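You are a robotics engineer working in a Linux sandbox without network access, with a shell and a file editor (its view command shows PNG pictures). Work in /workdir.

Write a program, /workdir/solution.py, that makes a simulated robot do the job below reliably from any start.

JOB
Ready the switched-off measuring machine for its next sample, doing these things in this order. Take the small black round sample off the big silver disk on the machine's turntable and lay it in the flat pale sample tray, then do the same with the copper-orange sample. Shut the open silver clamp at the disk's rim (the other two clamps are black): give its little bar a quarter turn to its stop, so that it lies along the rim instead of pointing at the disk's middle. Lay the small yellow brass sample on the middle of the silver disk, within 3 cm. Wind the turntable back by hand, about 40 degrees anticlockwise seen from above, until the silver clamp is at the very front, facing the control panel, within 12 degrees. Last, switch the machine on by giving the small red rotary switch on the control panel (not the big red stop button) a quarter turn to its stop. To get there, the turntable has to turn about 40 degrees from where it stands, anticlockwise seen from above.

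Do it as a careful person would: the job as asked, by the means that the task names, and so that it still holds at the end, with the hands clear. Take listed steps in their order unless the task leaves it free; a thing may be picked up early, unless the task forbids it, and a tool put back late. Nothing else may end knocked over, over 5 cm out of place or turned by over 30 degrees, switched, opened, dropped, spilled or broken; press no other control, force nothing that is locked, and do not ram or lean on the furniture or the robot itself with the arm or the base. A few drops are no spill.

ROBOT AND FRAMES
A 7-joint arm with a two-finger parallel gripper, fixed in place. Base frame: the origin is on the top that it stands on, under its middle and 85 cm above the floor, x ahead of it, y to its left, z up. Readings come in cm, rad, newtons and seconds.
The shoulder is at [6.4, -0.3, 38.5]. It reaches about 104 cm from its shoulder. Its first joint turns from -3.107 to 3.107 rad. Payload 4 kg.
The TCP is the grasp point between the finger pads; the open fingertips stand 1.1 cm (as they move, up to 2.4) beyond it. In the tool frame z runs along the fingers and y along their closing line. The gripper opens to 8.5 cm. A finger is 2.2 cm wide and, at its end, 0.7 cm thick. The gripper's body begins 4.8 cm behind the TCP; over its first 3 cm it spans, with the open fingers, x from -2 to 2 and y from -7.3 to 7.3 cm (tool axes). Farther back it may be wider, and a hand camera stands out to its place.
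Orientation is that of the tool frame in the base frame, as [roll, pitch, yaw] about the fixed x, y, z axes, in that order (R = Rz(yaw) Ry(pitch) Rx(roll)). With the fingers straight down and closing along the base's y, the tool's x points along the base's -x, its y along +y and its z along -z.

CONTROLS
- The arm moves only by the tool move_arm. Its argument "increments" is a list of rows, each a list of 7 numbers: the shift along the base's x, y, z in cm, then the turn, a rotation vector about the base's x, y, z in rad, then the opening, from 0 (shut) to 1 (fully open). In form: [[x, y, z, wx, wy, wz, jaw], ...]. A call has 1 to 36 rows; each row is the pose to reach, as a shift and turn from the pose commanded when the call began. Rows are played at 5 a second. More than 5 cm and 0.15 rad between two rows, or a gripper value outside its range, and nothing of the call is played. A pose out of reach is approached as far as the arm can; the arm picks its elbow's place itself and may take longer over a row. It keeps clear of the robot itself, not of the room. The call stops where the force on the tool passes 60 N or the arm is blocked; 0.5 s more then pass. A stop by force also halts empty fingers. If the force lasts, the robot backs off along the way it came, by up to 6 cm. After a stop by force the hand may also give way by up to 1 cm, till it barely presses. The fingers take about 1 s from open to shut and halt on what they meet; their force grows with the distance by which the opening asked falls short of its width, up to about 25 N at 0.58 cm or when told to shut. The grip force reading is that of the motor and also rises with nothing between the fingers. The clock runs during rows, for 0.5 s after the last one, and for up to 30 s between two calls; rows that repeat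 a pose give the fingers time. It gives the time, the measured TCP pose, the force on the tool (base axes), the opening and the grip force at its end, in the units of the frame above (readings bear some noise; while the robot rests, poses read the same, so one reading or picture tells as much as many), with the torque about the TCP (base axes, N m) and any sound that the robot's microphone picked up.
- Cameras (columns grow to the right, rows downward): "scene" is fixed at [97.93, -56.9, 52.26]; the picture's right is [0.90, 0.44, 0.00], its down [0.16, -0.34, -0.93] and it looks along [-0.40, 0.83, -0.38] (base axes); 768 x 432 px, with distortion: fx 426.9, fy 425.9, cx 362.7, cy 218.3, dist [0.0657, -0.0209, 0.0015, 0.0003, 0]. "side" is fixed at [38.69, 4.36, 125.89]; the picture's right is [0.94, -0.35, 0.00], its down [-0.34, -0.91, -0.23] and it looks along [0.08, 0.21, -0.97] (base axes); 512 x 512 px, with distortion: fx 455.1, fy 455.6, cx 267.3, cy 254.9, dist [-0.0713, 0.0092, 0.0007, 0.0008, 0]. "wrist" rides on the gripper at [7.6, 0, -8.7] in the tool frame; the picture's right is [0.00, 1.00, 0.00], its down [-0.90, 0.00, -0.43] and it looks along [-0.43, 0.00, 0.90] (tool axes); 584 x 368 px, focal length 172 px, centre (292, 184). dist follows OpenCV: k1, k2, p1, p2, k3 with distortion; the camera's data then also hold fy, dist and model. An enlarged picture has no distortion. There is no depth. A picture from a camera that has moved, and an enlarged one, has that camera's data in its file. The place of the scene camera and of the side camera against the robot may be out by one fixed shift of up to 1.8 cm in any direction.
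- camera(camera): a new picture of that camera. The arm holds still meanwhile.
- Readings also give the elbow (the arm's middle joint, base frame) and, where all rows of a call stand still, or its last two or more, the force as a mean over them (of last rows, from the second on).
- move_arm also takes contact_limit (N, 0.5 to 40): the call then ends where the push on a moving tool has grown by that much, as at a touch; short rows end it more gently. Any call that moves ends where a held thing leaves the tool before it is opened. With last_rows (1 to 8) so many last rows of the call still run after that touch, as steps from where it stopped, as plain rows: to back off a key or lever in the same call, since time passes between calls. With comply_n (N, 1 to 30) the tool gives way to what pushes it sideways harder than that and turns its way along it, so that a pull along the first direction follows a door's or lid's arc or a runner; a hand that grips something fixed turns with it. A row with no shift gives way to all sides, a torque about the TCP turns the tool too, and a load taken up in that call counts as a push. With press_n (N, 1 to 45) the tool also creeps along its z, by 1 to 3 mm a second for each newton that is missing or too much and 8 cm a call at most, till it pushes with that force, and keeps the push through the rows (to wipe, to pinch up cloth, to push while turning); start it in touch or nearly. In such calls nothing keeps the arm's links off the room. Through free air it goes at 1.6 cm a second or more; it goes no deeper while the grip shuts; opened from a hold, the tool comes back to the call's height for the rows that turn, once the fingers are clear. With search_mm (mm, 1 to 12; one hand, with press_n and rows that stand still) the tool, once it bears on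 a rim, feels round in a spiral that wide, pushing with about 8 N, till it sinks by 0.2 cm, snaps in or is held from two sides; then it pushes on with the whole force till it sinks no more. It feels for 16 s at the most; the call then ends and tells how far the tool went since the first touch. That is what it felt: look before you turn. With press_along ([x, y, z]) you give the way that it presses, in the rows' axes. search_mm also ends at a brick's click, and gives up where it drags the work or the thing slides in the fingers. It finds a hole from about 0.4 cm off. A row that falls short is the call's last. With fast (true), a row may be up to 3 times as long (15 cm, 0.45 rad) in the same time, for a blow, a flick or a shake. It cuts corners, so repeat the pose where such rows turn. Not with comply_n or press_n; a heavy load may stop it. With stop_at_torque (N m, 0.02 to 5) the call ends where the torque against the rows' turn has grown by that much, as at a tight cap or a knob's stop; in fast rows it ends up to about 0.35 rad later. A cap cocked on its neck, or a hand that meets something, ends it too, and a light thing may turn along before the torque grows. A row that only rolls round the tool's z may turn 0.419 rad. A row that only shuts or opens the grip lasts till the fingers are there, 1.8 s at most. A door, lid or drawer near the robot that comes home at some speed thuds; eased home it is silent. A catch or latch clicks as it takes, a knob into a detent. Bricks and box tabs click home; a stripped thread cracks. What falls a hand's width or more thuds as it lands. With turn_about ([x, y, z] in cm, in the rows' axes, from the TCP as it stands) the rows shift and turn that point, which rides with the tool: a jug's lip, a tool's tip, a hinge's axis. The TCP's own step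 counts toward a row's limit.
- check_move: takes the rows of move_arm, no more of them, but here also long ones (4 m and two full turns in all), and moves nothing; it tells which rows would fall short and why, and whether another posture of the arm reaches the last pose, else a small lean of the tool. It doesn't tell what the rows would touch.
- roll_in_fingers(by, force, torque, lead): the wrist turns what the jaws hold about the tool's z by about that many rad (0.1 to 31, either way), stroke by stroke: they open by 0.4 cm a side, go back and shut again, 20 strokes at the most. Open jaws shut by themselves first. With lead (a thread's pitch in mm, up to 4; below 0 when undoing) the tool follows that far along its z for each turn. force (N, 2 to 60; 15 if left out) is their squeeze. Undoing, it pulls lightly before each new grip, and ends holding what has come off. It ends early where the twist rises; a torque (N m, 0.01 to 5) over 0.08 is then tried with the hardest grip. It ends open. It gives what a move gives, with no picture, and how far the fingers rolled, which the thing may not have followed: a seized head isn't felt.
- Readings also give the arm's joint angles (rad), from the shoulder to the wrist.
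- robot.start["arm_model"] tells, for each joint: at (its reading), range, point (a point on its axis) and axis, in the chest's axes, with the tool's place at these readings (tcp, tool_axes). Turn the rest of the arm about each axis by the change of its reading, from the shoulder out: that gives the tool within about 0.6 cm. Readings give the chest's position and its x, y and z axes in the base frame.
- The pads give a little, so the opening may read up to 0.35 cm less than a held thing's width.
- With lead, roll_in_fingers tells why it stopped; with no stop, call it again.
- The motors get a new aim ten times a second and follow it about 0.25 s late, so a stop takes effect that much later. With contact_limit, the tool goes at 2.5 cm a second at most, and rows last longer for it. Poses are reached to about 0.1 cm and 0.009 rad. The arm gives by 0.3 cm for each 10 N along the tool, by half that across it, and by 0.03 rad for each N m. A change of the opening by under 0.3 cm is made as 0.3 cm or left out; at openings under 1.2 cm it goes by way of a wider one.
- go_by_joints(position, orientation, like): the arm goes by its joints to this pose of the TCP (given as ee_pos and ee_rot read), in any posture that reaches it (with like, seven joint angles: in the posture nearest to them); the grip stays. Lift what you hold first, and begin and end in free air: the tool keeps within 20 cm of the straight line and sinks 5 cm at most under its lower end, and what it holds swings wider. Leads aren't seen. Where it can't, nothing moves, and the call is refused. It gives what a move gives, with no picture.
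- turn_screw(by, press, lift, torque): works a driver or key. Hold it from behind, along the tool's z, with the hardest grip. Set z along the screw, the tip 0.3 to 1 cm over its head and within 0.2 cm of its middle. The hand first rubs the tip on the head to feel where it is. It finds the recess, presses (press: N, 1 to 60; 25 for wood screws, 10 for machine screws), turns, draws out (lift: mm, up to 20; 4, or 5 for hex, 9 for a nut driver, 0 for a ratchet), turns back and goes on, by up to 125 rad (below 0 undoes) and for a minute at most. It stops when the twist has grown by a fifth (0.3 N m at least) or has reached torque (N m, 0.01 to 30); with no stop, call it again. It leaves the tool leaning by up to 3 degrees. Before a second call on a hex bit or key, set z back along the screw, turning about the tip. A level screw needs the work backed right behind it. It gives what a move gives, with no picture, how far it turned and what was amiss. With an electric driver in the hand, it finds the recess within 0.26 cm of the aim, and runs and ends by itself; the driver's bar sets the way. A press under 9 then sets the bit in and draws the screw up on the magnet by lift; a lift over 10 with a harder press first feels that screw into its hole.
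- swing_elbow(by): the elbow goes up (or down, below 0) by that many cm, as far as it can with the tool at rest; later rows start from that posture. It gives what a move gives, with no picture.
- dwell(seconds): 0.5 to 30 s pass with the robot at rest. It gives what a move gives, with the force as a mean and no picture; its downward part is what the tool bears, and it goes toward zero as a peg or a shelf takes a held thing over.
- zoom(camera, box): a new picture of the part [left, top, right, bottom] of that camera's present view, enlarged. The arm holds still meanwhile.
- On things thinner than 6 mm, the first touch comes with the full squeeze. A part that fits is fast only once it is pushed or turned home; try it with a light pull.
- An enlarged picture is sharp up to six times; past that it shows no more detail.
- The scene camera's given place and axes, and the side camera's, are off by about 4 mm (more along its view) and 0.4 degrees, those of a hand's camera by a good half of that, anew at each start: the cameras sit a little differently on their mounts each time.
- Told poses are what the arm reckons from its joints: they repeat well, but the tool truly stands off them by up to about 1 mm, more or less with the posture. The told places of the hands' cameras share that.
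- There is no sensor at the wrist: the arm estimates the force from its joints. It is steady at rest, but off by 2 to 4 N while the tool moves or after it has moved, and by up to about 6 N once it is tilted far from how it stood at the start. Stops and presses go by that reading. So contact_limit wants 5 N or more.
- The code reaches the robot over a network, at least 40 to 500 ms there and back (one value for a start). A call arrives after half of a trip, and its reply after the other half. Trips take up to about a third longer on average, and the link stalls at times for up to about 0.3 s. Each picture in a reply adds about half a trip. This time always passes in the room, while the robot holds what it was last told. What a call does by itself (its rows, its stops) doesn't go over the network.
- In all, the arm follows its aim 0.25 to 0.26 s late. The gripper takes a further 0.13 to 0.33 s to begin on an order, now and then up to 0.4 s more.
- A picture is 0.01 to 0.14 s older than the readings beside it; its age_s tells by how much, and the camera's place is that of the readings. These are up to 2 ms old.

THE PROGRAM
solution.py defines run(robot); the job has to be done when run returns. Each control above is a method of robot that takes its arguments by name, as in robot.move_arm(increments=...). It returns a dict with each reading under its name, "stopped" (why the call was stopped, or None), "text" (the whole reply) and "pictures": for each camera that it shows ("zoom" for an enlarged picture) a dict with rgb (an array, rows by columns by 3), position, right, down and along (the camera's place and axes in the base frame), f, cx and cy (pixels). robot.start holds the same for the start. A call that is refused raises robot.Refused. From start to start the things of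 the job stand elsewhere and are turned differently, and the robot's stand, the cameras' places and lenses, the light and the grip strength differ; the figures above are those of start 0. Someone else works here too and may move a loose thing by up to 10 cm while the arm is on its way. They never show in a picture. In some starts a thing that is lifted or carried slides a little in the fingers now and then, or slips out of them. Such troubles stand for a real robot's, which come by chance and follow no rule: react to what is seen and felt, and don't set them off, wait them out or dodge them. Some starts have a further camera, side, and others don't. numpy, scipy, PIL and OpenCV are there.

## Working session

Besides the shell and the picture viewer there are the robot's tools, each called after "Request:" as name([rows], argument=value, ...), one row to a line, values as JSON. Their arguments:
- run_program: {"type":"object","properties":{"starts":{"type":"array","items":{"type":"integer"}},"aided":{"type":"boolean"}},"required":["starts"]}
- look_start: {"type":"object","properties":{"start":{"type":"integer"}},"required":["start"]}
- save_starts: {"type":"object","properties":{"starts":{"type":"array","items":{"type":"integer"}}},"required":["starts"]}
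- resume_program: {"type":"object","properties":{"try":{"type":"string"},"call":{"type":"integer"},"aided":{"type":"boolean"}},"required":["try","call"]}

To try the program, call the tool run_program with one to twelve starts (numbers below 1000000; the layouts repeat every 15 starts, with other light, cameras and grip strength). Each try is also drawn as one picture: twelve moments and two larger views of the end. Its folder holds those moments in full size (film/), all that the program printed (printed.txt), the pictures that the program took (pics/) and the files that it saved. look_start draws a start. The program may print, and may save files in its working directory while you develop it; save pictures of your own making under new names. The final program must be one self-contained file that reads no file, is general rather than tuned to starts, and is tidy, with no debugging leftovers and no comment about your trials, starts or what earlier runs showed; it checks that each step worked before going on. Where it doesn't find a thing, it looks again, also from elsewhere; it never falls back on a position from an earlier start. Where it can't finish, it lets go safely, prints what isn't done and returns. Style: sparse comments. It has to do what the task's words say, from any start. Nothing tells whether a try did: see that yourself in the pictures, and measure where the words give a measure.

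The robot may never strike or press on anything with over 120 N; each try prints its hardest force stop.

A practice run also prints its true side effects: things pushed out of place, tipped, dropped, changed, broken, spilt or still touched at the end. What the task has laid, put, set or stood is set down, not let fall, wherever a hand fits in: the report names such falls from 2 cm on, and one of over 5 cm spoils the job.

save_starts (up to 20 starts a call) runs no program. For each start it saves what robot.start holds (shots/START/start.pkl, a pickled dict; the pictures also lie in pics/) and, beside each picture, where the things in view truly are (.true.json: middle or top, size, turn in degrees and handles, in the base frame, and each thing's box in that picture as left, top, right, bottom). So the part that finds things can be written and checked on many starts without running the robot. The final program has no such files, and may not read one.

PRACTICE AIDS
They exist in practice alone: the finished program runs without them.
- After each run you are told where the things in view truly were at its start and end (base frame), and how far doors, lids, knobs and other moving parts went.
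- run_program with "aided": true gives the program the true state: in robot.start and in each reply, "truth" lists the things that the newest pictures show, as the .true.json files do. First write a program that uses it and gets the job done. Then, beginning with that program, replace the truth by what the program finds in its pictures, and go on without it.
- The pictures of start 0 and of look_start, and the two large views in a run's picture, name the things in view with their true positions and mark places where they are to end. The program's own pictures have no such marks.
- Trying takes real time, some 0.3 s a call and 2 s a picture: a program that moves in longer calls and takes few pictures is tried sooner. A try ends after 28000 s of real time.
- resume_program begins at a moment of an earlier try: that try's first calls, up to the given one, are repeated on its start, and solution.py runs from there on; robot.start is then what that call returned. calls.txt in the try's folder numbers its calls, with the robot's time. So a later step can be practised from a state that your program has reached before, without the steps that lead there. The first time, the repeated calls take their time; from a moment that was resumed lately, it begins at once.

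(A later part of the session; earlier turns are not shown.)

```bash
cd /workdir; cat runs/006_start0/printed.txt
```

```text
front None [  0.03 -28.05  27.96  50.04  10.03] w 8.52 F [-0.9, -0.4, 0.3] T [0.03, 0.02, 0.1] 4.2 []
disk stopped in row 8: the force on the tool changed by as much as was asked; the commanded pose now lies on the row's line, as far along as the tool got [ 3.01 -9.96 17.2  50.19 -0.11] w 0.0 F [-0.3, 0.9, 0.3] T [-0.22, 0.1, 0.24] 16.0 []
bar stopped in row 24: the force on the tool changed by as much as was asked; the commanded pose now lies on the row's line, as far along as the tool got [-10.94 -11.9   17.87 -42.63   0.11] w 0.0 F [-1.3, -0.4, -0.6] T [0.15, -0.06, 0.08] 26.5 []
lug stopped in row 5: the force on the tool changed by as much as was asked; the commanded pose now lies on the row's line, as far along as the tool got [-13.05 -14.27  17.12 -42.63   0.11] w 0.0 F [-1.0, 0.2, 0.4] T [-0.08, -0.08, 0.19] 30.8 []
ring stopped in row 21: the force on the tool changed by as much as was asked; the commanded pose now lies on the row's line, as far along as the tool got [ -5.37 -16.92  15.48 -42.28  -0.  ] w 0.0 F [-2.2, 1.0, 0.2] T [0.03, -0.28, 0.15] 38.8 []
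plate stopped in row 16: the force on the tool changed by as much as was asked; the commanded pose now lies on the row's line, as far along as the tool got [  7.95 -22.05  11.5   49.9   -0.  ] w 0.0 F [-1.4, 0.5, -0.4] T [-0.12, -0.11, 0.07] 48.8 []
down None [-11.11 -12.12  17.55  47.62   6.88] w 2.19 F [0.2, 0.0, 0.1] T [0.13, 0.25, 0.18] 57.0 []
grip None [-11.08 -12.08  17.54  47.61   7.39] w 1.0 F [-0.1, 0.7, 1.0] T [-0.12, 0.42, 0.06] 58.8 []
{'front disk clamp': 90.0, 'turntable': -40.0}
turn None [-11.06 -12.    17.55  32.34   6.19] w 1.0 F [1.3, 2.7, 1.2] T [0.28, 0.05, 0.24] 60.7 []
{'front disk clamp': 74.8, 'turntable': -40.0}
turn None [-11.05 -11.95  17.56  17.71   5.33] w 1.0 F [2.0, -0.5, 2.0] T [0.54, -0.15, 0.09] 62.4 []
{'front disk clamp': 60.2, 'turntable': -40.0}
turn None [-11.01 -11.95  17.57   2.17   3.78] w 1.0 F [1.4, 2.8, 4.2] T [-0.09, -0.28, 0.01] 64.2 []
{'front disk clamp': 44.7, 'turntable': -40.0}
turn None [-10.99 -11.95  17.57 -12.37   3.09] w 1.0 F [0.8, -1.6, 8.6] T [0.15, -0.06, -0.01] 65.9 []
{'front disk clamp': 30.0, 'turntable': -40.0}
turn None [-10.94 -11.94  17.55 -27.49   2.01] w 1.0 F [0.7, -2.3, 13.1] T [-0.28, -0.19, 0.09] 67.8 []
{'front disk clamp': 15.0, 'turntable': -40.0}
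turn None [-10.9  -11.96  17.53 -42.52   0.8 ] w 1.0 F [0.7, -4.5, 15.7] T [-0.34, -0.32, 0.1] 69.7 []
{'front disk clamp': -0.0, 'turntable': -40.0}
turn None [-10.93 -11.98  17.47 -48.59  -0.11] w 1.24 F [2.0, -4.6, 16.2] T [-0.13, 0.04, 0.84] 71.4 []
{'front disk clamp': -0.0, 'turntable': -40.0}
clock: 71.4
ee_pos: [30.87, 48.02, 17.47]
ee_rot: [-3.142, 0.002, -0.848]
wrist_force: [2.0, -4.6, 16.2]
wrist_torque: [-0.13, 0.04, 0.84]
grip_width: 1.24
gripper_force: 25.2
joint angles: [1.487, 0.873, 0.717, 1.491, -0.634, 1.019, -1.456]
elbow: [9.39, 32.29, 65.2]
joints allow a turn about the tool's z of: [1.92, -5.76]
chest position: [-0.01, -0.01, 38.48]
chest axes: [[1.0, 0.0, 0.0002], [0.0, 1.0, 0.0003], [-0.0002, -0.0003, 1.0]]
open None [-10.94 -12.03  17.45 -48.7   -0.11] w 2.19 F [0.4, 1.6, 0.4] T [-0.07, 0.09, 0.12] 73.7 []
{'front disk clamp': -0.0, 'turntable': -40.0}
down None [-13.1  -14.16  15.84  47.31   7.96] w 3.6 F [-1.0, -0.1, 0.2] T [0.03, 0.03, 0.17] 82.9 []
grip None [-13.04 -14.17  15.81  47.43   7.91] w 2.28 F [0.1, -1.1, 0.2] T [-0.22, -0.06, -0.07] 84.5 []
wind stopped in row 5: the force on the tool changed by as much as was asked; the commanded pose now lies on the row's line, as far along as the tool got [-12.89 -14.2   15.75  53.47   8.6 ] w 2.45 F [-2.0, 0.3, 0.8] T [0.06, -0.4, -0.35] 86.3 []
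{'front disk clamp': 0.0, 'turntable': -40.0}
wind stopped in row 1: the force on the tool changed by as much as was asked; the commanded pose now lies on the row's line, as far along as the tool got [-12.79 -14.22  15.77  57.52   8.84] w 2.57 F [-0.8, 0.4, 0.4] T [-0.08, 0.2, -0.01] 88.3 []
{'front disk clamp': 0.0, 'turntable': -40.0}
wind stopped in row 1: the force on the tool changed by as much as was asked; the commanded pose now lies on the row's line, as far along as the tool got [-12.67 -14.24  15.76  62.06   8.61] w 2.72 F [-3.2, 1.0, -1.7] T [0.02, -0.43, -0.39] 90.2 []
{'front disk clamp': 0.0, 'turntable': -39.9}
wind stopped in row 1: the force on the tool changed by as much as was asked; the commanded pose now lies on the row's line, as far along as the tool got [-12.58 -14.28  15.75  66.4    8.33] w 2.84 F [-3.1, 0.8, 0.0] T [-0.08, 0.0, -0.13] 92.3 []
{'front disk clamp': 0.0, 'turntable': -39.9}
{'front disk clamp': 0.0, 'turntable': -39.9}
blade stopped in row 22: the force on the tool changed by as much as was asked; the commanded pose now lies on the row's line, as far along as the tool got [-22.29 -34.18   7.66 134.87  -0.11] w 0.0 F [0.3, -0.1, -1.0] T [-0.06, 0.03, 0.05] 106.5 []
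down None [-22.26 -34.3    6.29 134.87  -0.11] w 2.6 F [0.0, -0.4, -0.6] T [0.12, -0.01, 0.12] 112.8 []
grip None [-22.26 -34.31   6.28 135.1   -0.11] w 1.0 F [-0.5, -0.5, -1.2] T [-0.1, -0.21, -0.04] 114.7 []
turn None [-22.27 -34.32   6.28 119.92   0.06] w 1.0 F [0.0, -1.7, -1.0] T [-0.12, -0.43, 0.11] 116.5 []
{'mains switch': 15.1}
turn None [-22.28 -34.32   6.28 105.31  -0.  ] w 1.0 F [2.6, -1.4, 0.4] T [-0.37, -0.18, 0.15] 118.2 []
{'mains switch': 29.8}
turn None [-22.28 -34.31   6.29  90.01  -0.11] w 1.0 F [0.7, -2.1, 0.7] T [0.32, -0.16, 0.21] 120.1 []
{'mains switch': 45.0}
turn None [-22.29 -34.32   6.29  74.6    0.11] w 1.0 F [0.7, -2.9, -0.2] T [-0.19, -0.29, 0.22] 122.0 []
{'mains switch': 60.4}
turn None [-22.35 -34.31   6.3   60.33   0.11] w 1.0 F [1.3, -3.8, -1.5] T [0.1, -0.3, 0.11] 123.7 []
{'mains switch': 74.7}
turn None [-22.34 -34.31   6.31  45.03   0.17] w 1.0 F [2.5, -2.7, -0.3] T [-0.18, -0.15, 0.22] 125.6 []
{'mains switch': 90.0}
turn None [-22.3  -34.27   6.3   39.19  -0.11] w 1.24 F [2.7, -3.4, 1.2] T [-0.4, -0.05, 0.75] 127.3 []
{'mains switch': 90.0}
{'mains switch': 90.0}
bench stopped in row 22: the force on the tool changed by as much as was asked; the commanded pose now lies on the row's line, as far along as the tool got [  9.95 -55.04   2.4    0.    -0.  ] w 0.0 F [-0.8, 0.4, -0.2] T [-0.01, -0.07, 0.1] 142.9 []
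tray stopped in row 24: the force on the tool changed by as much as was asked; the commanded pose now lies on the row's line, as far along as the tool got [ 35.72 -47.04   2.69  -0.    -0.  ] w 0.0 F [-0.4, 0.9, 1.4] T [-0.05, -0.09, 0.0] 152.5 []
```

```bash
cd /workdir && ls && cat src/a_head.py && cat src/b_hand.py && cat dev.py body.py
```

```text
body.py
dev.py
kin.py
lib.py
mont.py
pics
rc.py
runs
shots
solution.py
src
start0
summ.py
t1.py
t10.py
t2.py
t3.py
t4.py
t5.py
t6.py
t7.py
t8.py
t9.py
tmp
"""Readies the measuring machine for its next sample.

Lengths are in cm and angles in degrees. Work is done in the machine's frame: the origin is under
the turntable's middle at bench height, x runs along the control panel and y away from it.
A pose is (x, y, z, heading, tilt): the fingers lean by tilt from straight down towards heading,
and their closing line stays level.
"""
import itertools

import cv2
import numpy as np
from scipy import ndimage
from scipy.optimize import least_squares
from scipy.spatial.transform import Rotation

FULL_OPEN = 8.52
SAMPLE_RADIUS = 2.0
THICKNESS = {"black": 1.4, "copper": 1.0, "brass": 1.2}
DISK_TOP, DISK_RADIUS = 14.8, 15.1
TRAY_HALF, TRAY_FLOOR, TRAY_RIM = np.array([10.0, 6.75]), 0.25, 0.9
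CLAMP_RADIUS, BAR_TOP, LUG_RADIUS, RING_TOP = 16.15, 15.5, 18.7, 13.1
SWITCH, BLADE_TOP = np.array([-22.3, -34.3]), 5.3
FRONT = -90.0


def box(x0, x1, y0, y1, z0, z1, berth=1.0):
    """An obstacle: middle, half sizes, corner radius, turn, heights, and the room it is given."""
    return [(x0 + x1) / 2, (y0 + y1) / 2, (x1 - x0) / 2, (y1 - y0) / 2, 0, 0, z0, z1, berth]


def post(xy, radius, z0, z1, berth=0.4):
    return [xy[0], xy[1], 0, 0, radius, 0, z0, z1, berth]


WORKPLACE = [
    box(-99, 99, -72, -31, -9, 0, 0.1),                # bench
    box(-29.5, 26.5, -46.4, -31.5, 0, 3.6, 0.4),       # control panel
    box(-15, 15.5, -38.7, -32, 0, 5.6),                # display
    post((21.3, -35.3), 2.5, 0, 7.2, 1.0),             # stop button
    post((-22.6, -41.3), 1.5, 0, 5.4),                 # dials
    post((-13.0, -41.3), 1.5, 0, 5.4),
    box(-36, 22, -25, 25, 0, 8.5, 0.4),                # stage
    box(-33, -19, -13, 9, 0, 13),                      # belt pulleys
    post((0, 0), 19.4, 0, RING_TOP, 0.1),
    post((0, 0), DISK_RADIUS, 0, DISK_TOP, 0.1),
    box(-15.2, -8.9, -3.8, 2.5, 25.1, 31),             # probe
    box(-9, -7.8, -1.6, -0.8, 25.7, 27.8, 0.6),
    post((-12.3, -0.2), 3.3, 30, 47, 1.0),
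    box(-26, -15, -1.5, 12, 26.8, 43),                 # its bracket
    box(-42, -22, 7, 16, 26.8, 50),
    box(-42, -11, 2, 14, 46, 85),                      # its carriage
    box(-13, -4.5, 0.5, 8, 38.5, 62, 0.6),             # its leads
    box(8.4, 12, -2.7, 5, 23.8, 35),                   # sensor head
    box(11.3, 32, -4.4, 15, 23.9, 42),
    box(5, 13, -3.2, 4, 34.5, 43, 0.6),                # its leads
    box(7, 36, 0.5, 15, 42, 85),                       # its carriage
    box(-60, 70, 13, 40, 40, 62),                      # gantry
    box(-70, -38, -20, 8, 0, 52),                      # air hoses
    box(52.5, 66, -40, -31.5, 0, 28),                  # spray bottle
    post((80, -53), 15.5, 0, 8, 1.0),                  # spare disk
]


class Failure(Exception):
    """A step can't be finished."""


def unit(angle):
    angle = np.radians(angle)
    return np.stack([np.cos(angle), np.sin(angle)], -1)


def bearing(vector):
    return np.degrees(np.arctan2(vector[..., 1], vector[..., 0]))


def wrap(angle, period=360):
    return (angle + period / 2) % period - period / 2


def about_z(angle):
    return Rotation.from_euler("z", angle, degrees=True).as_matrix()


def tool_axes(pose):
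    """The tool's x, y and z as columns, for one pose or many."""
    pose = np.asarray(pose, float)
    ch, sh = np.moveaxis(unit(pose[..., 3]), -1, 0)
    ct, st = np.moveaxis(unit(pose[..., 4]), -1, 0)
    return np.stack([np.stack([ch * ct, sh, ch * st], -1),
                     np.stack([sh * ct, -ch, sh * st], -1),
                     np.stack([st, 0 * st, -ct], -1)], -2)


def fingertip(width):
    """How far the fingertips stand beyond the TCP at this opening."""
    return np.sqrt(5.715 ** 2 - (width / 2 - 0.6) ** 2) - 3.3


def pinch_pose(xy, z, heading, tilt, width):
    """The pose that brings the lowest edge of the fingertips to this place."""
    pose = np.array([*xy, z, heading, tilt], float)
    pose[:3] -= tool_axes(pose) @ [-1.1 * np.clip(tilt / 20, -1, 1), 0, fingertip(width)]
    return pose


def shifted(pose, back=0.0, up=0.0):
    return pose + [*(-back * unit(pose[3])), up, 0, 0]


def hand_spheres(width):
    """The hand as spheres (x, y, z, radius) in the tool frame."""
    half, tip = width / 2, fingertip(width)
    spheres = [(0, 0, z, 3.9) for z in (-12.5, -15, -18, -21, -24)] + [(0, 0, -27, 4.6), (0, 0, -31, 5.6)]
    spheres += [(8.3, 0, -10.2, 2.0), (5.6, 0, -11.6, 1.0)]
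    for side in (-1, 1):
        spheres += [(0, 2.2 * side, -7, 2.3), (0, 1.2 * side, -10.5, 3.2)]
        spheres += [(6.2, y * side, -15.5, 1.9) for y in (1, 3.2)]
        spheres += [(-4.6, 0.8 * side, z, 1.2) for z in (-9.1, -11.3)]
        knuckle, joint = np.array([5.2 + 0.13 * width, -8.4]), np.array([half + 2.1, tip - 4.9])
        for x in (-1, 1):
            spheres += [(1.05 * x, y * side, z, 1.0) for y, z in np.linspace(knuckle, joint, 4)]
            spheres += [(0.75 * x, (half + 0.35) * side, tip - z, 0.35) for z in (0.35, 1.0)]
            spheres += [(0.5 * x, (half + 0.7) * side, tip - z, 0.65) for z in (1.2, 2.4, 3.6)]
    return np.array(spheres)


def gaps(points, obstacles):
    """Distances from points (..., 3) to each obstacle (last axis)."""
    x, y, half_x, half_y, radius, turn, z0, z1, _ = np.asarray(obstacles, np.float32).T
    points = points.astype(np.float32)
    cos, sin = unit(turn).T
    dx, dy, z = points[..., :1] - x, points[..., 1:2] - y, points[..., 2:]
    a, b = np.abs(dx * cos + dy * sin) - half_x, np.abs(dy * cos - dx * sin) - half_y

    def corner(u, v):
        return np.sqrt(np.maximum(u, 0) ** 2 + np.maximum(v, 0) ** 2) + np.minimum(np.maximum(u, v), 0)

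    return corner(corner(a, b) - radius, np.maximum(z0 - z, z - z1))


class Frame:
    """Where the machine stands in the robot's base frame."""

    def __init__(self, x=0.0, y=0.0, yaw=0.0):
        self.place = (x, y, yaw)
        self.origin, self.axes = np.array([x, y, 0.0]), about_z(yaw)

    def from_base(self, points):
        return (np.asarray(points) - self.origin) @ self.axes

    def to_base(self, points):
        return np.asarray(points) @ self.axes.T + self.origin


class Chain:
    """The arm's kinematics in the base frame, for many postures at once."""

    def __init__(self, start):
        model, chest = start["arm_model"], np.array(start["chest position"])
        self.rest, self.limits = np.array(model["at"]), np.array(model["range"]).T
        self.points, self.tcp = model["point"] + chest, model["tcp"] + chest
        self.axes, self.tool = np.array(model["axis"]), np.array(model["tool_axes"]).T

    def forward(self, joints):
        turn, shift = np.tile(np.eye(3), (len(joints), 1, 1)), np.zeros((len(joints), 3))
        points, axes = [], []
        for point, axis, angle in zip(self.points, self.axes, (joints - self.rest).T):
            points.append(turn @ point + shift)
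            axes.append(turn @ axis)
            turn = turn @ Rotation.from_rotvec(angle[:, None] * axis).as_matrix()
            shift = points[-1] - turn @ point
        return turn @ self.tcp + shift, turn @ self.tool, np.stack(points, 1), np.stack(axes, 1)

    def follow(self, joints, places, turns, rounds=2):
        """Moves the joints as little as possible towards the poses, as the arm's controller does."""
        for left in range(rounds, -1, -1):
            tcp, tool, points, axes = self.forward(joints)
            twist = Rotation.from_matrix(turns @ tool.transpose(0, 2, 1)).as_rotvec()
            error = np.hstack([(places - tcp) / 100, twist])
            if not left:
                return joints, points, np.abs(error).max(1)
            jacobian = np.concatenate([np.cross(axes, tcp[:, None] - points) / 100, axes], 2)
            normal = jacobian.transpose(0, 2, 1) @ jacobian + 1e-4 * np.eye(6)
            step = (jacobian @ np.linalg.solve(normal, error[..., None]))[..., 0]
            joints = np.clip(joints + step / np.maximum(1, np.abs(step).max(1, keepdims=True) / 0.4), *self.limits)

    def room(self, joints):
        return np.minimum(joints - self.limits[0], self.limits[1] - joints).min(1)


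def along(routes, step=2.5, turn=7.0):
    """Poses at short steps along routes (..., waypoints, 5), without the first."""
    legs = []
    for a, b in itertools.pairwise(np.moveaxis(np.asarray(routes, float), -2, 0)):
        change = b - a
        size = max(np.linalg.norm(change[..., :3], axis=-1).max() / step,
                   np.linalg.norm(change[..., 3:], axis=-1).max() / turn)
        legs.append(np.linspace(a, b, int(size) + 2)[1:])
    return np.concatenate(legs)


def crowding(clearance, obstacles):
    """A cost for passing obstacles this closely; infinite for a hit."""
    cost = np.exp(-clearance.clip(0) / np.array(obstacles)[:, -1]).sum(-1)
    return np.where(clearance.min(-1) > 0, cost, np.inf)


class Hand:
    """Moves the arm in the machine's frame, rehearsing routes against the obstacles first."""

    def __init__(self, robot):
        self.robot, self.state = robot, robot.start
        self.chain, self.frame = Chain(robot.start), Frame()
        self.opening = FULL_OPEN
        self.random = np.random.default_rng(0)

    @property
    def width(self):
        return self.state["grip_width"]

    @property
    def joints(self):
        return np.array(self.state["joint angles"])

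    @property
    def turn(self):
        return Rotation.from_euler("xyz", self.state["ee_rot"]).as_matrix()

    @property
    def pose(self):
        place, axes = self.frame.from_base(self.state["ee_pos"]), self.frame.axes.T @ self.turn
        outward = self.outward(place)
        heading = outward + wrap(bearing(axes[:, 1]) + 90 - outward - 30) + 30
        return np.array([*place, heading, np.degrees(np.arctan2(axes[:2, 2] @ unit(heading), -axes[2, 2]))])

    def outward(self, place):
        """The heading that points from the shoulder to this place."""
        return bearing(place[:2] - self.frame.from_base(self.chain.points[0])[:2])

    def in_base(self, poses):
        return self.frame.to_base(poses[..., :3]), self.frame.axes @ tool_axes(poses)

    def move(self, *route, step=4.0, turn=7.5, rest=0, **options):
        """Goes straight through the poses; tells why it was stopped, if it was."""
        poses = along([self.pose, *route], step, turn)
        poses = np.vstack([poses, np.tile(poses[-1], (rest, 1))])
        for part in np.array_split(poses, -(-len(poses) // 36)):
            places, turns = self.in_base(part)
            rows = np.column_stack([places - self.state["ee_pos"],
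                                    Rotation.from_matrix(turns @ self.turn.T).as_rotvec(),
                                    np.full(len(part), self.opening / FULL_OPEN)])
            self.state = self.robot.move_arm(increments=rows.tolist(), **options)
            if self.state["stopped"]:
                break
        return self.state["stopped"]

    def grip(self, opening):
        self.opening = opening
        self.state = self.robot.move_arm(increments=[[0, 0, 0, 0, 0, 0, opening / FULL_OPEN]] * 3)
        return self.width

import pickle, time
np.set_printoptions(precision=2,suppress=True,linewidth=200)
def true_frame(robot):
    T={t['name']:t for t in robot.start['truth']}
    c=T['turntable']['centre']; s=T['mains switch']['centre']
    yaw=round((bearing(np.array(s)-c)-bearing(SWITCH))/5)*5
    return Frame(c[0],c[1],yaw),T
def tr(robot,name):
    o=robot.camera(camera='scene')
    return {t['name']:t.get('now',t.get('centre')) for t in o['truth'] if t['name'] in name}
def run(robot):
    h=Hand(robot); h.frame,T=true_frame(robot)
    def say(tag,r=None): print(tag,r,h.pose,'w',h.width,'F',h.state['wrist_force'],'T',h.state['wrist_torque'],h.state['clock'],[l for l in h.state['text'].split('\n') if 'sound' in l or 'heard' in l])
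    h.move([0,-28,28,50,10]); say('front'); h.grip(0)
    def touch(tag,xy,z,hd,t=0):
        p=np.array([*xy,z+2.4,hd,t]); h.move(shifted(p,0,3)); h.move(shifted(p,0,.7),rest=2)
        r=h.move(shifted(p,0,-1.0),step=.05,contact_limit=6); say(tag,r)
        h.move(shifted(p,0,3))
    touch('disk',(3,-10),14.8,50)
    a=-132.5
    touch('bar',16.15*unit(a),15.6,a+90)
    touch('lug',19.3*unit(a),14.0,a+90)
    touch('ring',17.8*unit(a+25),13.1,a+90)
    h.move([0,-23,22,50,0])
    touch('plate',(8,-22),8.8,50)
    h.move([0,-23,22,50,0])
    # clamp
    h.grip(2.2)
    g=lambda hd,t,z=14.95: np.array([*(np.array([*(16.15*unit(a)),z+1.1*np.sin(np.radians(t))])-tool_axes([0,0,0,hd,t])[:,2]*2.41),hd,t])
    h.move(shifted(g(47.5,7),3,4)); h.move(shifted(g(47.5,7),0,1.5))
    r=h.move(g(47.5,7),step=.2,contact_limit=8); say('down',r)
    h.grip(0); say('grip'); print(tr(robot,['front disk clamp','turntable']))
    for k in range(1,8):
        r=h.move(g(47.5-15*k+(8 if k==7 else 0),7-k),turn=3,stop_at_torque=1.0); say('turn',r); print(tr(robot,['front disk clamp','turntable']))
        if r: break
    print(h.state['text'])
    h.grip(2.2); say('open');print(tr(robot,['front disk clamp','turntable']))
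    h.move(shifted(h.pose,0,3))
    h.grip(3.6)
    L=lambda b: np.array([*(np.array([*(18.95*unit(b)),13.3+1.1*np.sin(np.radians(8))])-tool_axes([0,0,0,b+180,8])[:,2]*2.4),b+180,8])
    h.move(shifted(L(a),2,5)); h.move(shifted(L(a),0,2))
    r=h.move(L(a),step=.2,contact_limit=8); say('down',r)
    h.grip(0); say('grip')
    for k in range(1,5):
        r=h.move(*[L(a+(k-1)*10+j) for j in range(2,11,2)],contact_limit=30); say('wind',r); print(tr(robot,['front disk clamp','turntable']))
    h.grip(3.6); h.move(shifted(h.pose,0,4)); print(tr(robot,['front disk clamp','turntable']))
    h.grip(0)
    h.move([*SWITCH,20,135,0]); touch('blade',SWITCH,5.3,135)
    h.grip(2.6)
    S=lambda hd: np.array([*SWITCH,3.9+2.4,hd,0])
    r=h.move(S(135),step=.3,contact_limit=8); say('down',r)
    h.grip(0); say('grip')
    for k in range(1,8):
        r=h.move(S(135-15*k+(8 if k==7 else 0)),turn=3,stop_at_torque=1.0); say('turn',r); print(tr(robot,['mains switch']))
        if r: break
    h.grip(2.6); h.move(shifted(h.pose,0,6)); print(tr(robot,['mains switch']))
    h.grip(0);h.move([0,-50,20,30,0]); touch('bench',(10,-55),0,0);touch('tray',(35.7,-47),0.3,0)
```

```bash
cd /workdir && cat runs/006_start0/printed.txt | tail -80; cat rc.py mont.py
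```

```text
front None [  0.03 -28.05  27.96  50.04  10.03] w 8.52 F [-0.9, -0.4, 0.3] T [0.03, 0.02, 0.1] 4.2 []
disk stopped in row 8: the force on the tool changed by as much as was asked; the commanded pose now lies on the row's line, as far along as the tool got [ 3.01 -9.96 17.2  50.19 -0.11] w 0.0 F [-0.3, 0.9, 0.3] T [-0.22, 0.1, 0.24] 16.0 []
bar stopped in row 24: the force on the tool changed by as much as was asked; the commanded pose now lies on the row's line, as far along as the tool got [-10.94 -11.9   17.87 -42.63   0.11] w 0.0 F [-1.3, -0.4, -0.6] T [0.15, -0.06, 0.08] 26.5 []
lug stopped in row 5: the force on the tool changed by as much as was asked; the commanded pose now lies on the row's line, as far along as the tool got [-13.05 -14.27  17.12 -42.63   0.11] w 0.0 F [-1.0, 0.2, 0.4] T [-0.08, -0.08, 0.19] 30.8 []
ring stopped in row 21: the force on the tool changed by as much as was asked; the commanded pose now lies on the row's line, as far along as the tool got [ -5.37 -16.92  15.48 -42.28  -0.  ] w 0.0 F [-2.2, 1.0, 0.2] T [0.03, -0.28, 0.15] 38.8 []
plate stopped in row 16: the force on the tool changed by as much as was asked; the commanded pose now lies on the row's line, as far along as the tool got [  7.95 -22.05  11.5   49.9   -0.  ] w 0.0 F [-1.4, 0.5, -0.4] T [-0.12, -0.11, 0.07] 48.8 []
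down None [-11.11 -12.12  17.55  47.62   6.88] w 2.19 F [0.2, 0.0, 0.1] T [0.13, 0.25, 0.18] 57.0 []
grip None [-11.08 -12.08  17.54  47.61   7.39] w 1.0 F [-0.1, 0.7, 1.0] T [-0.12, 0.42, 0.06] 58.8 []
{'front disk clamp': 90.0, 'turntable': -40.0}
turn None [-11.06 -12.    17.55  32.34   6.19] w 1.0 F [1.3, 2.7, 1.2] T [0.28, 0.05, 0.24] 60.7 []
{'front disk clamp': 74.8, 'turntable': -40.0}
turn None [-11.05 -11.95  17.56  17.71   5.33] w 1.0 F [2.0, -0.5, 2.0] T [0.54, -0.15, 0.09] 62.4 []
{'front disk clamp': 60.2, 'turntable': -40.0}
turn None [-11.01 -11.95  17.57   2.17   3.78] w 1.0 F [1.4, 2.8, 4.2] T [-0.09, -0.28, 0.01] 64.2 []
{'front disk clamp': 44.7, 'turntable': -40.0}
turn None [-10.99 -11.95  17.57 -12.37   3.09] w 1.0 F [0.8, -1.6, 8.6] T [0.15, -0.06, -0.01] 65.9 []
{'front disk clamp': 30.0, 'turntable': -40.0}
turn None [-10.94 -11.94  17.55 -27.49   2.01] w 1.0 F [0.7, -2.3, 13.1] T [-0.28, -0.19, 0.09] 67.8 []
{'front disk clamp': 15.0, 'turntable': -40.0}
turn None [-10.9  -11.96  17.53 -42.52   0.8 ] w 1.0 F [0.7, -4.5, 15.7] T [-0.34, -0.32, 0.1] 69.7 []
{'front disk clamp': -0.0, 'turntable': -40.0}
turn None [-10.93 -11.98  17.47 -48.59  -0.11] w 1.24 F [2.0, -4.6, 16.2] T [-0.13, 0.04, 0.84] 71.4 []
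{'front disk clamp': -0.0, 'turntable': -40.0}
clock: 71.4
ee_pos: [30.87, 48.02, 17.47]
ee_rot: [-3.142, 0.002, -0.848]
wrist_force: [2.0, -4.6, 16.2]
wrist_torque: [-0.13, 0.04, 0.84]
grip_width: 1.24
gripper_force: 25.2
joint angles: [1.487, 0.873, 0.717, 1.491, -0.634, 1.019, -1.456]
elbow: [9.39, 32.29, 65.2]
joints allow a turn about the tool's z of: [1.92, -5.76]
chest position: [-0.01, -0.01, 38.48]
chest axes: [[1.0, 0.0, 0.0002], [0.0, 1.0, 0.0003], [-0.0002, -0.0003, 1.0]]
open None [-10.94 -12.03  17.45 -48.7   -0.11] w 2.19 F [0.4, 1.6, 0.4] T [-0.07, 0.09, 0.12] 73.7 []
{'front disk clamp': -0.0, 'turntable': -40.0}
down None [-13.1  -14.16  15.84  47.31   7.96] w 3.6 F [-1.0, -0.1, 0.2] T [0.03, 0.03, 0.17] 82.9 []
grip None [-13.04 -14.17  15.81  47.43   7.91] w 2.28 F [0.1, -1.1, 0.2] T [-0.22, -0.06, -0.07] 84.5 []
wind stopped in row 5: the force on the tool changed by as much as was asked; the commanded pose now lies on the row's line, as far along as the tool got [-12.89 -14.2   15.75  53.47   8.6 ] w 2.45 F [-2.0, 0.3, 0.8] T [0.06, -0.4, -0.35] 86.3 []
{'front disk clamp': 0.0, 'turntable': -40.0}
wind stopped in row 1: the force on the tool changed by as much as was asked; the commanded pose now lies on the row's line, as far along as the tool got [-12.79 -14.22  15.77  57.52   8.84] w 2.57 F [-0.8, 0.4, 0.4] T [-0.08, 0.2, -0.01] 88.3 []
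{'front disk clamp': 0.0, 'turntable': -40.0}
wind stopped in row 1: the force on the tool changed by as much as was asked; the commanded pose now lies on the row's line, as far along as the tool got [-12.67 -14.24  15.76  62.06   8.61] w 2.72 F [-3.2, 1.0, -1.7] T [0.02, -0.43, -0.39] 90.2 []
{'front disk clamp': 0.0, 'turntable': -39.9}
wind stopped in row 1: the force on the tool changed by as much as was asked; the commanded pose now lies on the row's line, as far along as the tool got [-12.58 -14.28  15.75  66.4    8.33] w 2.84 F [-3.1, 0.8, 0.0] T [-0.08, 0.0, -0.13] 92.3 []
{'front disk clamp': 0.0, 'turntable': -39.9}
{'front disk clamp': 0.0, 'turntable': -39.9}
blade stopped in row 22: the force on the tool changed by as much as was asked; the commanded pose now lies on the row's line, as far along as the tool got [-22.29 -34.18   7.66 134.87  -0.11] w 0.0 F [0.3, -0.1, -1.0] T [-0.06, 0.03, 0.05] 106.5 []
down None [-22.26 -34.3    6.29 134.87  -0.11] w 2.6 F [0.0, -0.4, -0.6] T [0.12, -0.01, 0.12] 112.8 []
grip None [-22.26 -34.31   6.28 135.1   -0.11] w 1.0 F [-0.5, -0.5, -1.2] T [-0.1, -0.21, -0.04] 114.7 []
turn None [-22.27 -34.32   6.28 119.92   0.06] w 1.0 F [0.0, -1.7, -1.0] T [-0.12, -0.43, 0.11] 116.5 []
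{'mains switch': 15.1}
turn None [-22.28 -34.32   6.28 105.31  -0.  ] w 1.0 F [2.6, -1.4, 0.4] T [-0.37, -0.18, 0.15] 118.2 []
{'mains switch': 29.8}
turn None [-22.28 -34.31   6.29  90.01  -0.11] w 1.0 F [0.7, -2.1, 0.7] T [0.32, -0.16, 0.21] 120.1 []
{'mains switch': 45.0}
turn None [-22.29 -34.32   6.29  74.6    0.11] w 1.0 F [0.7, -2.9, -0.2] T [-0.19, -0.29, 0.22] 122.0 []
{'mains switch': 60.4}
turn None [-22.35 -34.31   6.3   60.33   0.11] w 1.0 F [1.3, -3.8, -1.5] T [0.1, -0.3, 0.11] 123.7 []
{'mains switch': 74.7}
turn None [-22.34 -34.31   6.31  45.03   0.17] w 1.0 F [2.5, -2.7, -0.3] T [-0.18, -0.15, 0.22] 125.6 []
{'mains switch': 90.0}
turn None [-22.3  -34.27   6.3   39.19  -0.11] w 1.24 F [2.7, -3.4, 1.2] T [-0.4, -0.05, 0.75] 127.3 []
{'mains switch': 90.0}
{'mains switch': 90.0}
bench stopped in row 22: the force on the tool changed by as much as was asked; the commanded pose now lies on the row's line, as far along as the tool got [  9.95 -55.04   2.4    0.    -0.  ] w 0.0 F [-0.8, 0.4, -0.2] T [-0.01, -0.07, 0.1] 142.9 []
tray stopped in row 24: the force on the tool changed by as much as was asked; the commanded pose now lies on the row's line, as far along as the tool got [ 35.72 -47.04   2.69  -0.    -0.  ] w 0.0 F [-0.4, 0.9, 1.4] T [-0.05, -0.09, 0.0] 152.5 []
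import pickle,numpy as np,cv2
from mont import *
def rect(p,O,U,V,ur,vr,s,grid=2,gam=.6):
    O,U,V=[np.array(a,float) for a in (O,U,V)]
    u=ur[0]+(np.arange(int((ur[1]-ur[0])*s))+.5)/s; v=vr[1]-(np.arange(int((vr[1]-vr[0])*s))+.5)/s
    X=O+u[None,:,None]*U+v[:,None,None]*V-p['position']
    z=X@p['along']; x=(X@p['right'])/z;y=(X@p['down'])/z
    if 'dist' in p:
        k1,k2,p1,p2,k3=p['dist']; r=x*x+y*y; m=1+k1*r+k2*r*r
        x,y=x*m+2*p1*x*y+p2*(r+2*x*x),y*m+p1*(r+2*y*y)+2*p2*x*y
    im=cv2.remap(g(p['rgb'],gam),(p['cx']+p['f']*x-.5).astype('f4'),(p['cy']+p.get('fy',p['f'])*y-.5).astype('f4'),cv2.INTER_CUBIC)
    if grid:
      for a in np.arange(np.ceil(ur[0]/grid)*grid,ur[1],grid):
        x=min(int((a-ur[0])*s),im.shape[1]-1); im[::5,x]=(255,255,0); cv2.putText(im,'%g'%a,(x,12),0,.35,(255,255,0))
      for a in np.arange(np.ceil(vr[0]/grid)*grid,vr[1],grid):
        y=min(int((vr[1]-a)*s),im.shape[0]-1); im[y,::5]=(255,255,0); cv2.putText(im,'%g'%a,(0,y),0,.35,(255,255,0))
    return im
import json,glob
def truth(s):
    th={}
    for f in glob.glob(f'shots/{s}/pics/*.true.json'):
        for t in json.load(open(f))['things']: th[t['name']]=t
    return th
def mframe(s):
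    th=truth(s); c=np.array(th['turntable']['centre'])*[1,1,0]; a=np.radians(th['middle of the circular disk']['yaw']+40)
    return c,np.array([np.cos(a),np.sin(a),0]),np.array([-np.sin(a),np.cos(a),0])
def start(s): return pickle.load(open(f'shots/{s}/start.pkl','rb'))
import cv2,numpy as np,glob,sys,pickle
def g(i,gam=0.6): return np.clip(255*(i/255.)**gam,0,255).astype(np.uint8)
def mont(ims,n,out,gam=0.6,labels=None):
    H=max(i.shape[0] for i in ims);W=max(i.shape[1] for i in ims)
    o=np.zeros((H*((len(ims)+n-1)//n),W*n,3),np.uint8)
    for k,i in enumerate(ims):
        i=np.ascontiguousarray(g(i,gam)); cv2.putText(i,str(labels[k] if labels else k),(5,18),0,0.6,(255,255,0),1)
        o[k//n*H:k//n*H+i.shape[0],k%n*W:k%n*W+i.shape[1]]=i
    cv2.imwrite(out,o[...,::-1])
if __name__=='__main__':
    P=pickle.load(open(sys.argv[1],'rb')); a,b,n=map(int,sys.argv[2:5])
    mont([p['rgb'] for p in P[a:b]],n,sys.argv[5],labels=list(range(a,b)))
```

View /workdir/runs/006_start0/film.png

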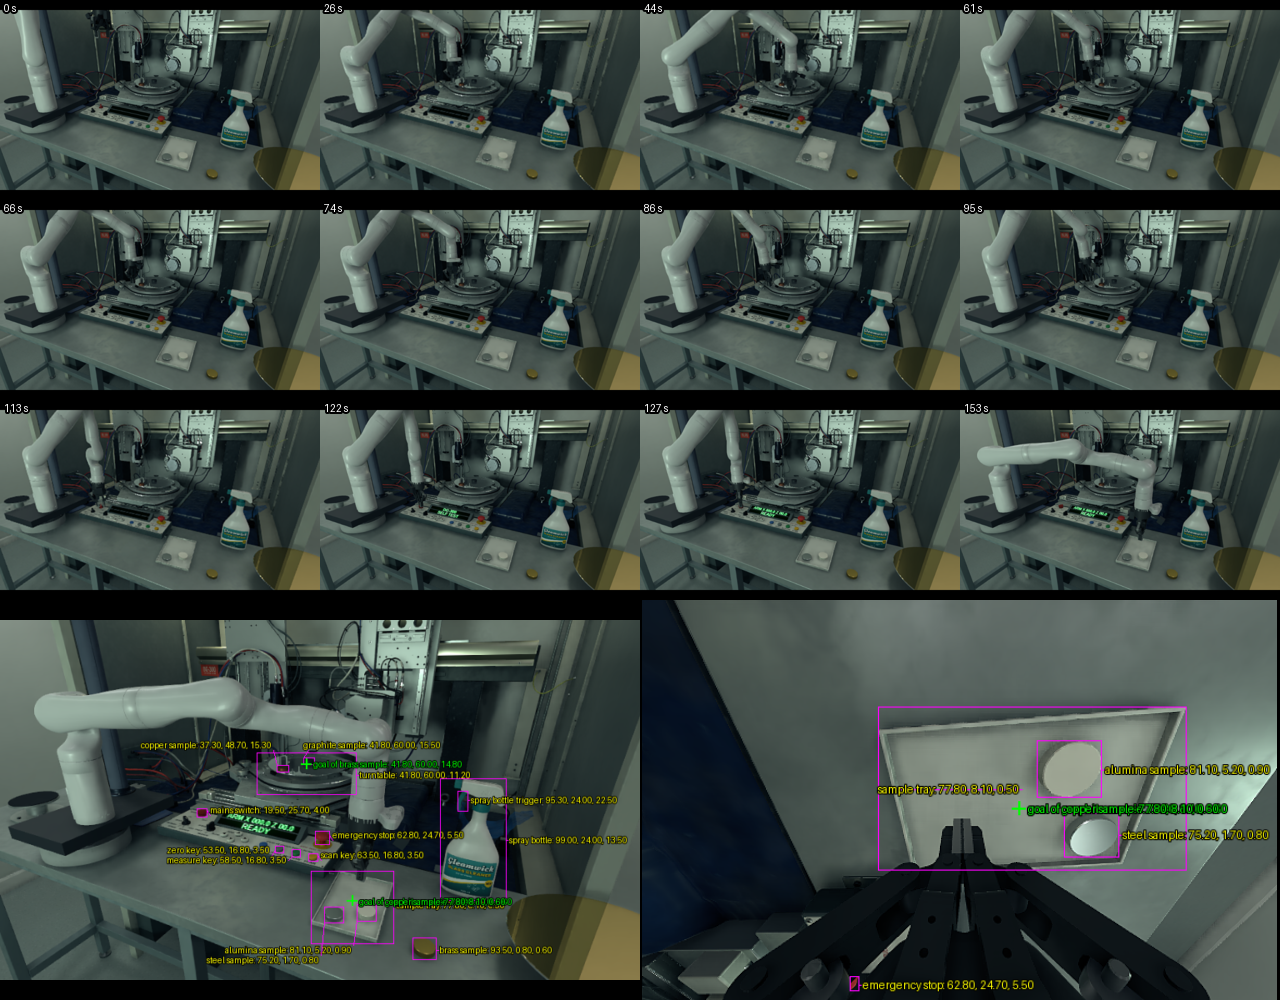

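```bash
cd /workdir && cut -c1-260 runs/006_start0/calls.txt | sed -n 40,75p; ls runs/006_start0; python3 - <<'E'
import json,glob
for f in glob.glob('shots/0/pics/*scene*.true.json'):
    for t in json.load(open(f))['things']: print(t)
E
```

```text
40 67.8 s move_arm
41 67.9 s camera
42 69.7 s move_arm
43 69.8 s camera
44 71.4 s move_arm
45 71.5 s camera
46 73.7 s move_arm
47 73.8 s camera
48 74.6 s move_arm
49 76.2 s move_arm
50 79.5 s move_arm
51 80.3 s move_arm
52 82.9 s move_arm
53 84.5 s move_arm
54 86.3 s move_arm
55 86.4 s camera
56 88.3 s move_arm
57 88.3 s camera
58 90.2 s move_arm
59 90.3 s camera
60 92.3 s move_arm
61 92.4 s camera
62 93.8 s move_arm
63 94.8 s move_arm
64 94.8 s camera
65 96.7 s move_arm
66 99.2 s move_arm
67 100.4 s move_arm
68 101.6 s move_arm
69 106.5 s move_arm
70 107.4 s move_arm
71 109.2 s move_arm
72 112.8 s move_arm
73 114.7 s move_arm
74 116.5 s move_arm
75 116.6 s camera
calls.txt
film
film.png
pics
printed.txt
solution.py
{'name': 'graphite sample', 'centre': [41.8, 60.0, 15.5], 'size': [4.0, 4.0, 1.4], 'yaw': 0.0, 'tilt': 0, 'foot_top_z': [14.8, 16.2], 'box': [364, 165, 377, 173]}
{'name': 'sample tray', 'centre': [77.8, 8.1, 0.5], 'size': [20.0, 13.5, 0.9], 'yaw': 94.0, 'tilt': 0, 'foot_top_z': [0.0, 0.9], 'box': [373, 301, 472, 388]}
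{'name': 'copper sample', 'centre': [37.3, 48.7, 15.3], 'size': [4.0, 4.0, 1.0], 'yaw': 80.0, 'tilt': 0, 'foot_top_z': [14.8, 15.8], 'box': [332, 174, 346, 182]}
{'name': 'front disk clamp', 'centre': [30.9, 48.1, 15.2], 'handles': [[30.9, 48.1, 15.2]], 'moves': 'turns', 'axis': [0.0, 0.0, 1.0], 'pivot': [30.9, 48.1, 15.2], 'now': 90.0, 'shut_open': [0.0, 90.0], 'box': [313, 174, 326, 178]}
{'name': 'brass sample', 'centre': [93.5, 0.8, 0.6], 'size': [4.0, 4.0, 1.2], 'yaw': -24.0, 'tilt': 0, 'foot_top_z': [0.0, 1.2], 'box': [495, 381, 523, 407]}
{'name': 'middle of the circular disk', 'top': [41.8, 60.0, 14.8], 'size': [1.6, 1.6], 'yaw': -40.0}
{'name': 'turntable', 'centre': [41.8, 60.0, 11.2], 'moves': 'turns', 'axis': [0.0, 0.0, 1.0], 'pivot': [41.8, 60.0, 13.1], 'now': -40.0, 'shut_open': [0.0, 360.0], 'box': [308, 159, 432, 209]}
{'name': 'mains switch', 'centre': [19.5, 25.7, 4.0], 'handles': [[19.5, 25.7, 4.5]], 'moves': 'turns', 'axis': [0.0, 0.0, -1.0], 'pivot': [19.5, 25.7, 3.0], 'now': 0.0, 'shut_open': [0.0, 90.0], 'box': [237, 225, 248, 236]}
{'name': 'black trigger lead', 'centre': [25.5, 63.0, 59.9], 'corners': [[13.5, 64.0, 79.9], [13.5, 64.0, 79.9], [32.9, 58.8, 32.3], [34.5, 61.2, 44.5]], 'top_z': 81.8, 'box': [317, -7, 350, 111]}
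{'name': 'arm head', 'centre': [22.0, 65.3, 44.2], 'moves': 'slides', 'axis': [0.0, 0.0, -1.0], 'now': 0.0, 'shut_open': [0.0, 7.2], 'box': [269, -7, 346, 136]}
{'name': 'grey probe lead', 'centre': [24.9, 64.1, 63.9], 'corners': [[12.7, 65.1, 80.3], [12.7, 65.1, 80.3], [36.2, 62.4, 46.4], [36.3, 62.8, 49.1]], 'top_z': 82.7, 'box': [318, -7, 358, 83]}
{'name': 'black sensor lead', 'centre': [50.0, 58.0, 38.5], 'corners': [[54.2, 58.4, 41.5], [46.9, 57.8, 37.7], [46.9, 57.8, 37.7], [54.2, 58.4, 41.5]], 'top_z': 41.5, 'box': [383, 82, 409, 108]}
{'name': 'grey shutter lead', 'centre': [24.8, 65.4, 63.2], 'corners': [[12.0, 66.1, 80.1], [12.0, 66.1, 80.1], [36.0, 63.2, 42.5], [36.8, 64.3, 47.9]], 'top_z': 83.5, 'box': [320, -7, 362, 89]}
{'name': 'black filter lead', 'centre': [50.6, 59.2, 39.1], 'corners': [[54.3, 59.2, 41.9], [48.1, 59.2, 39.8], [48.1, 59.2, 39.8], [54.3, 59.2, 41.9]], 'top_z': 42.0, 'box': [389, 80, 409, 108]}
{'name': 'second belt pulley', 'centre': [19.4, 49.8, 11.3], 'moves': 'turns', 'axis': [0.0, 0.0, 1.0], 'pivot': [19.4, 49.8, 11.3], 'now': 358.1, 'shut_open': [0.0, 360.0], 'box': [283, 177, 299, 186]}
{'name': 'blue air hose', 'centre': [-1.4, 49.7, 19.7], 'corners': [[6.4, 65.1, 49.5], [-18.5, 33.0, 2.0], [-14.4, 33.3, 1.6], [6.4, 65.1, 49.5]], 'top_z': 49.5, 'box': [202, 49, 277, 210]}
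```

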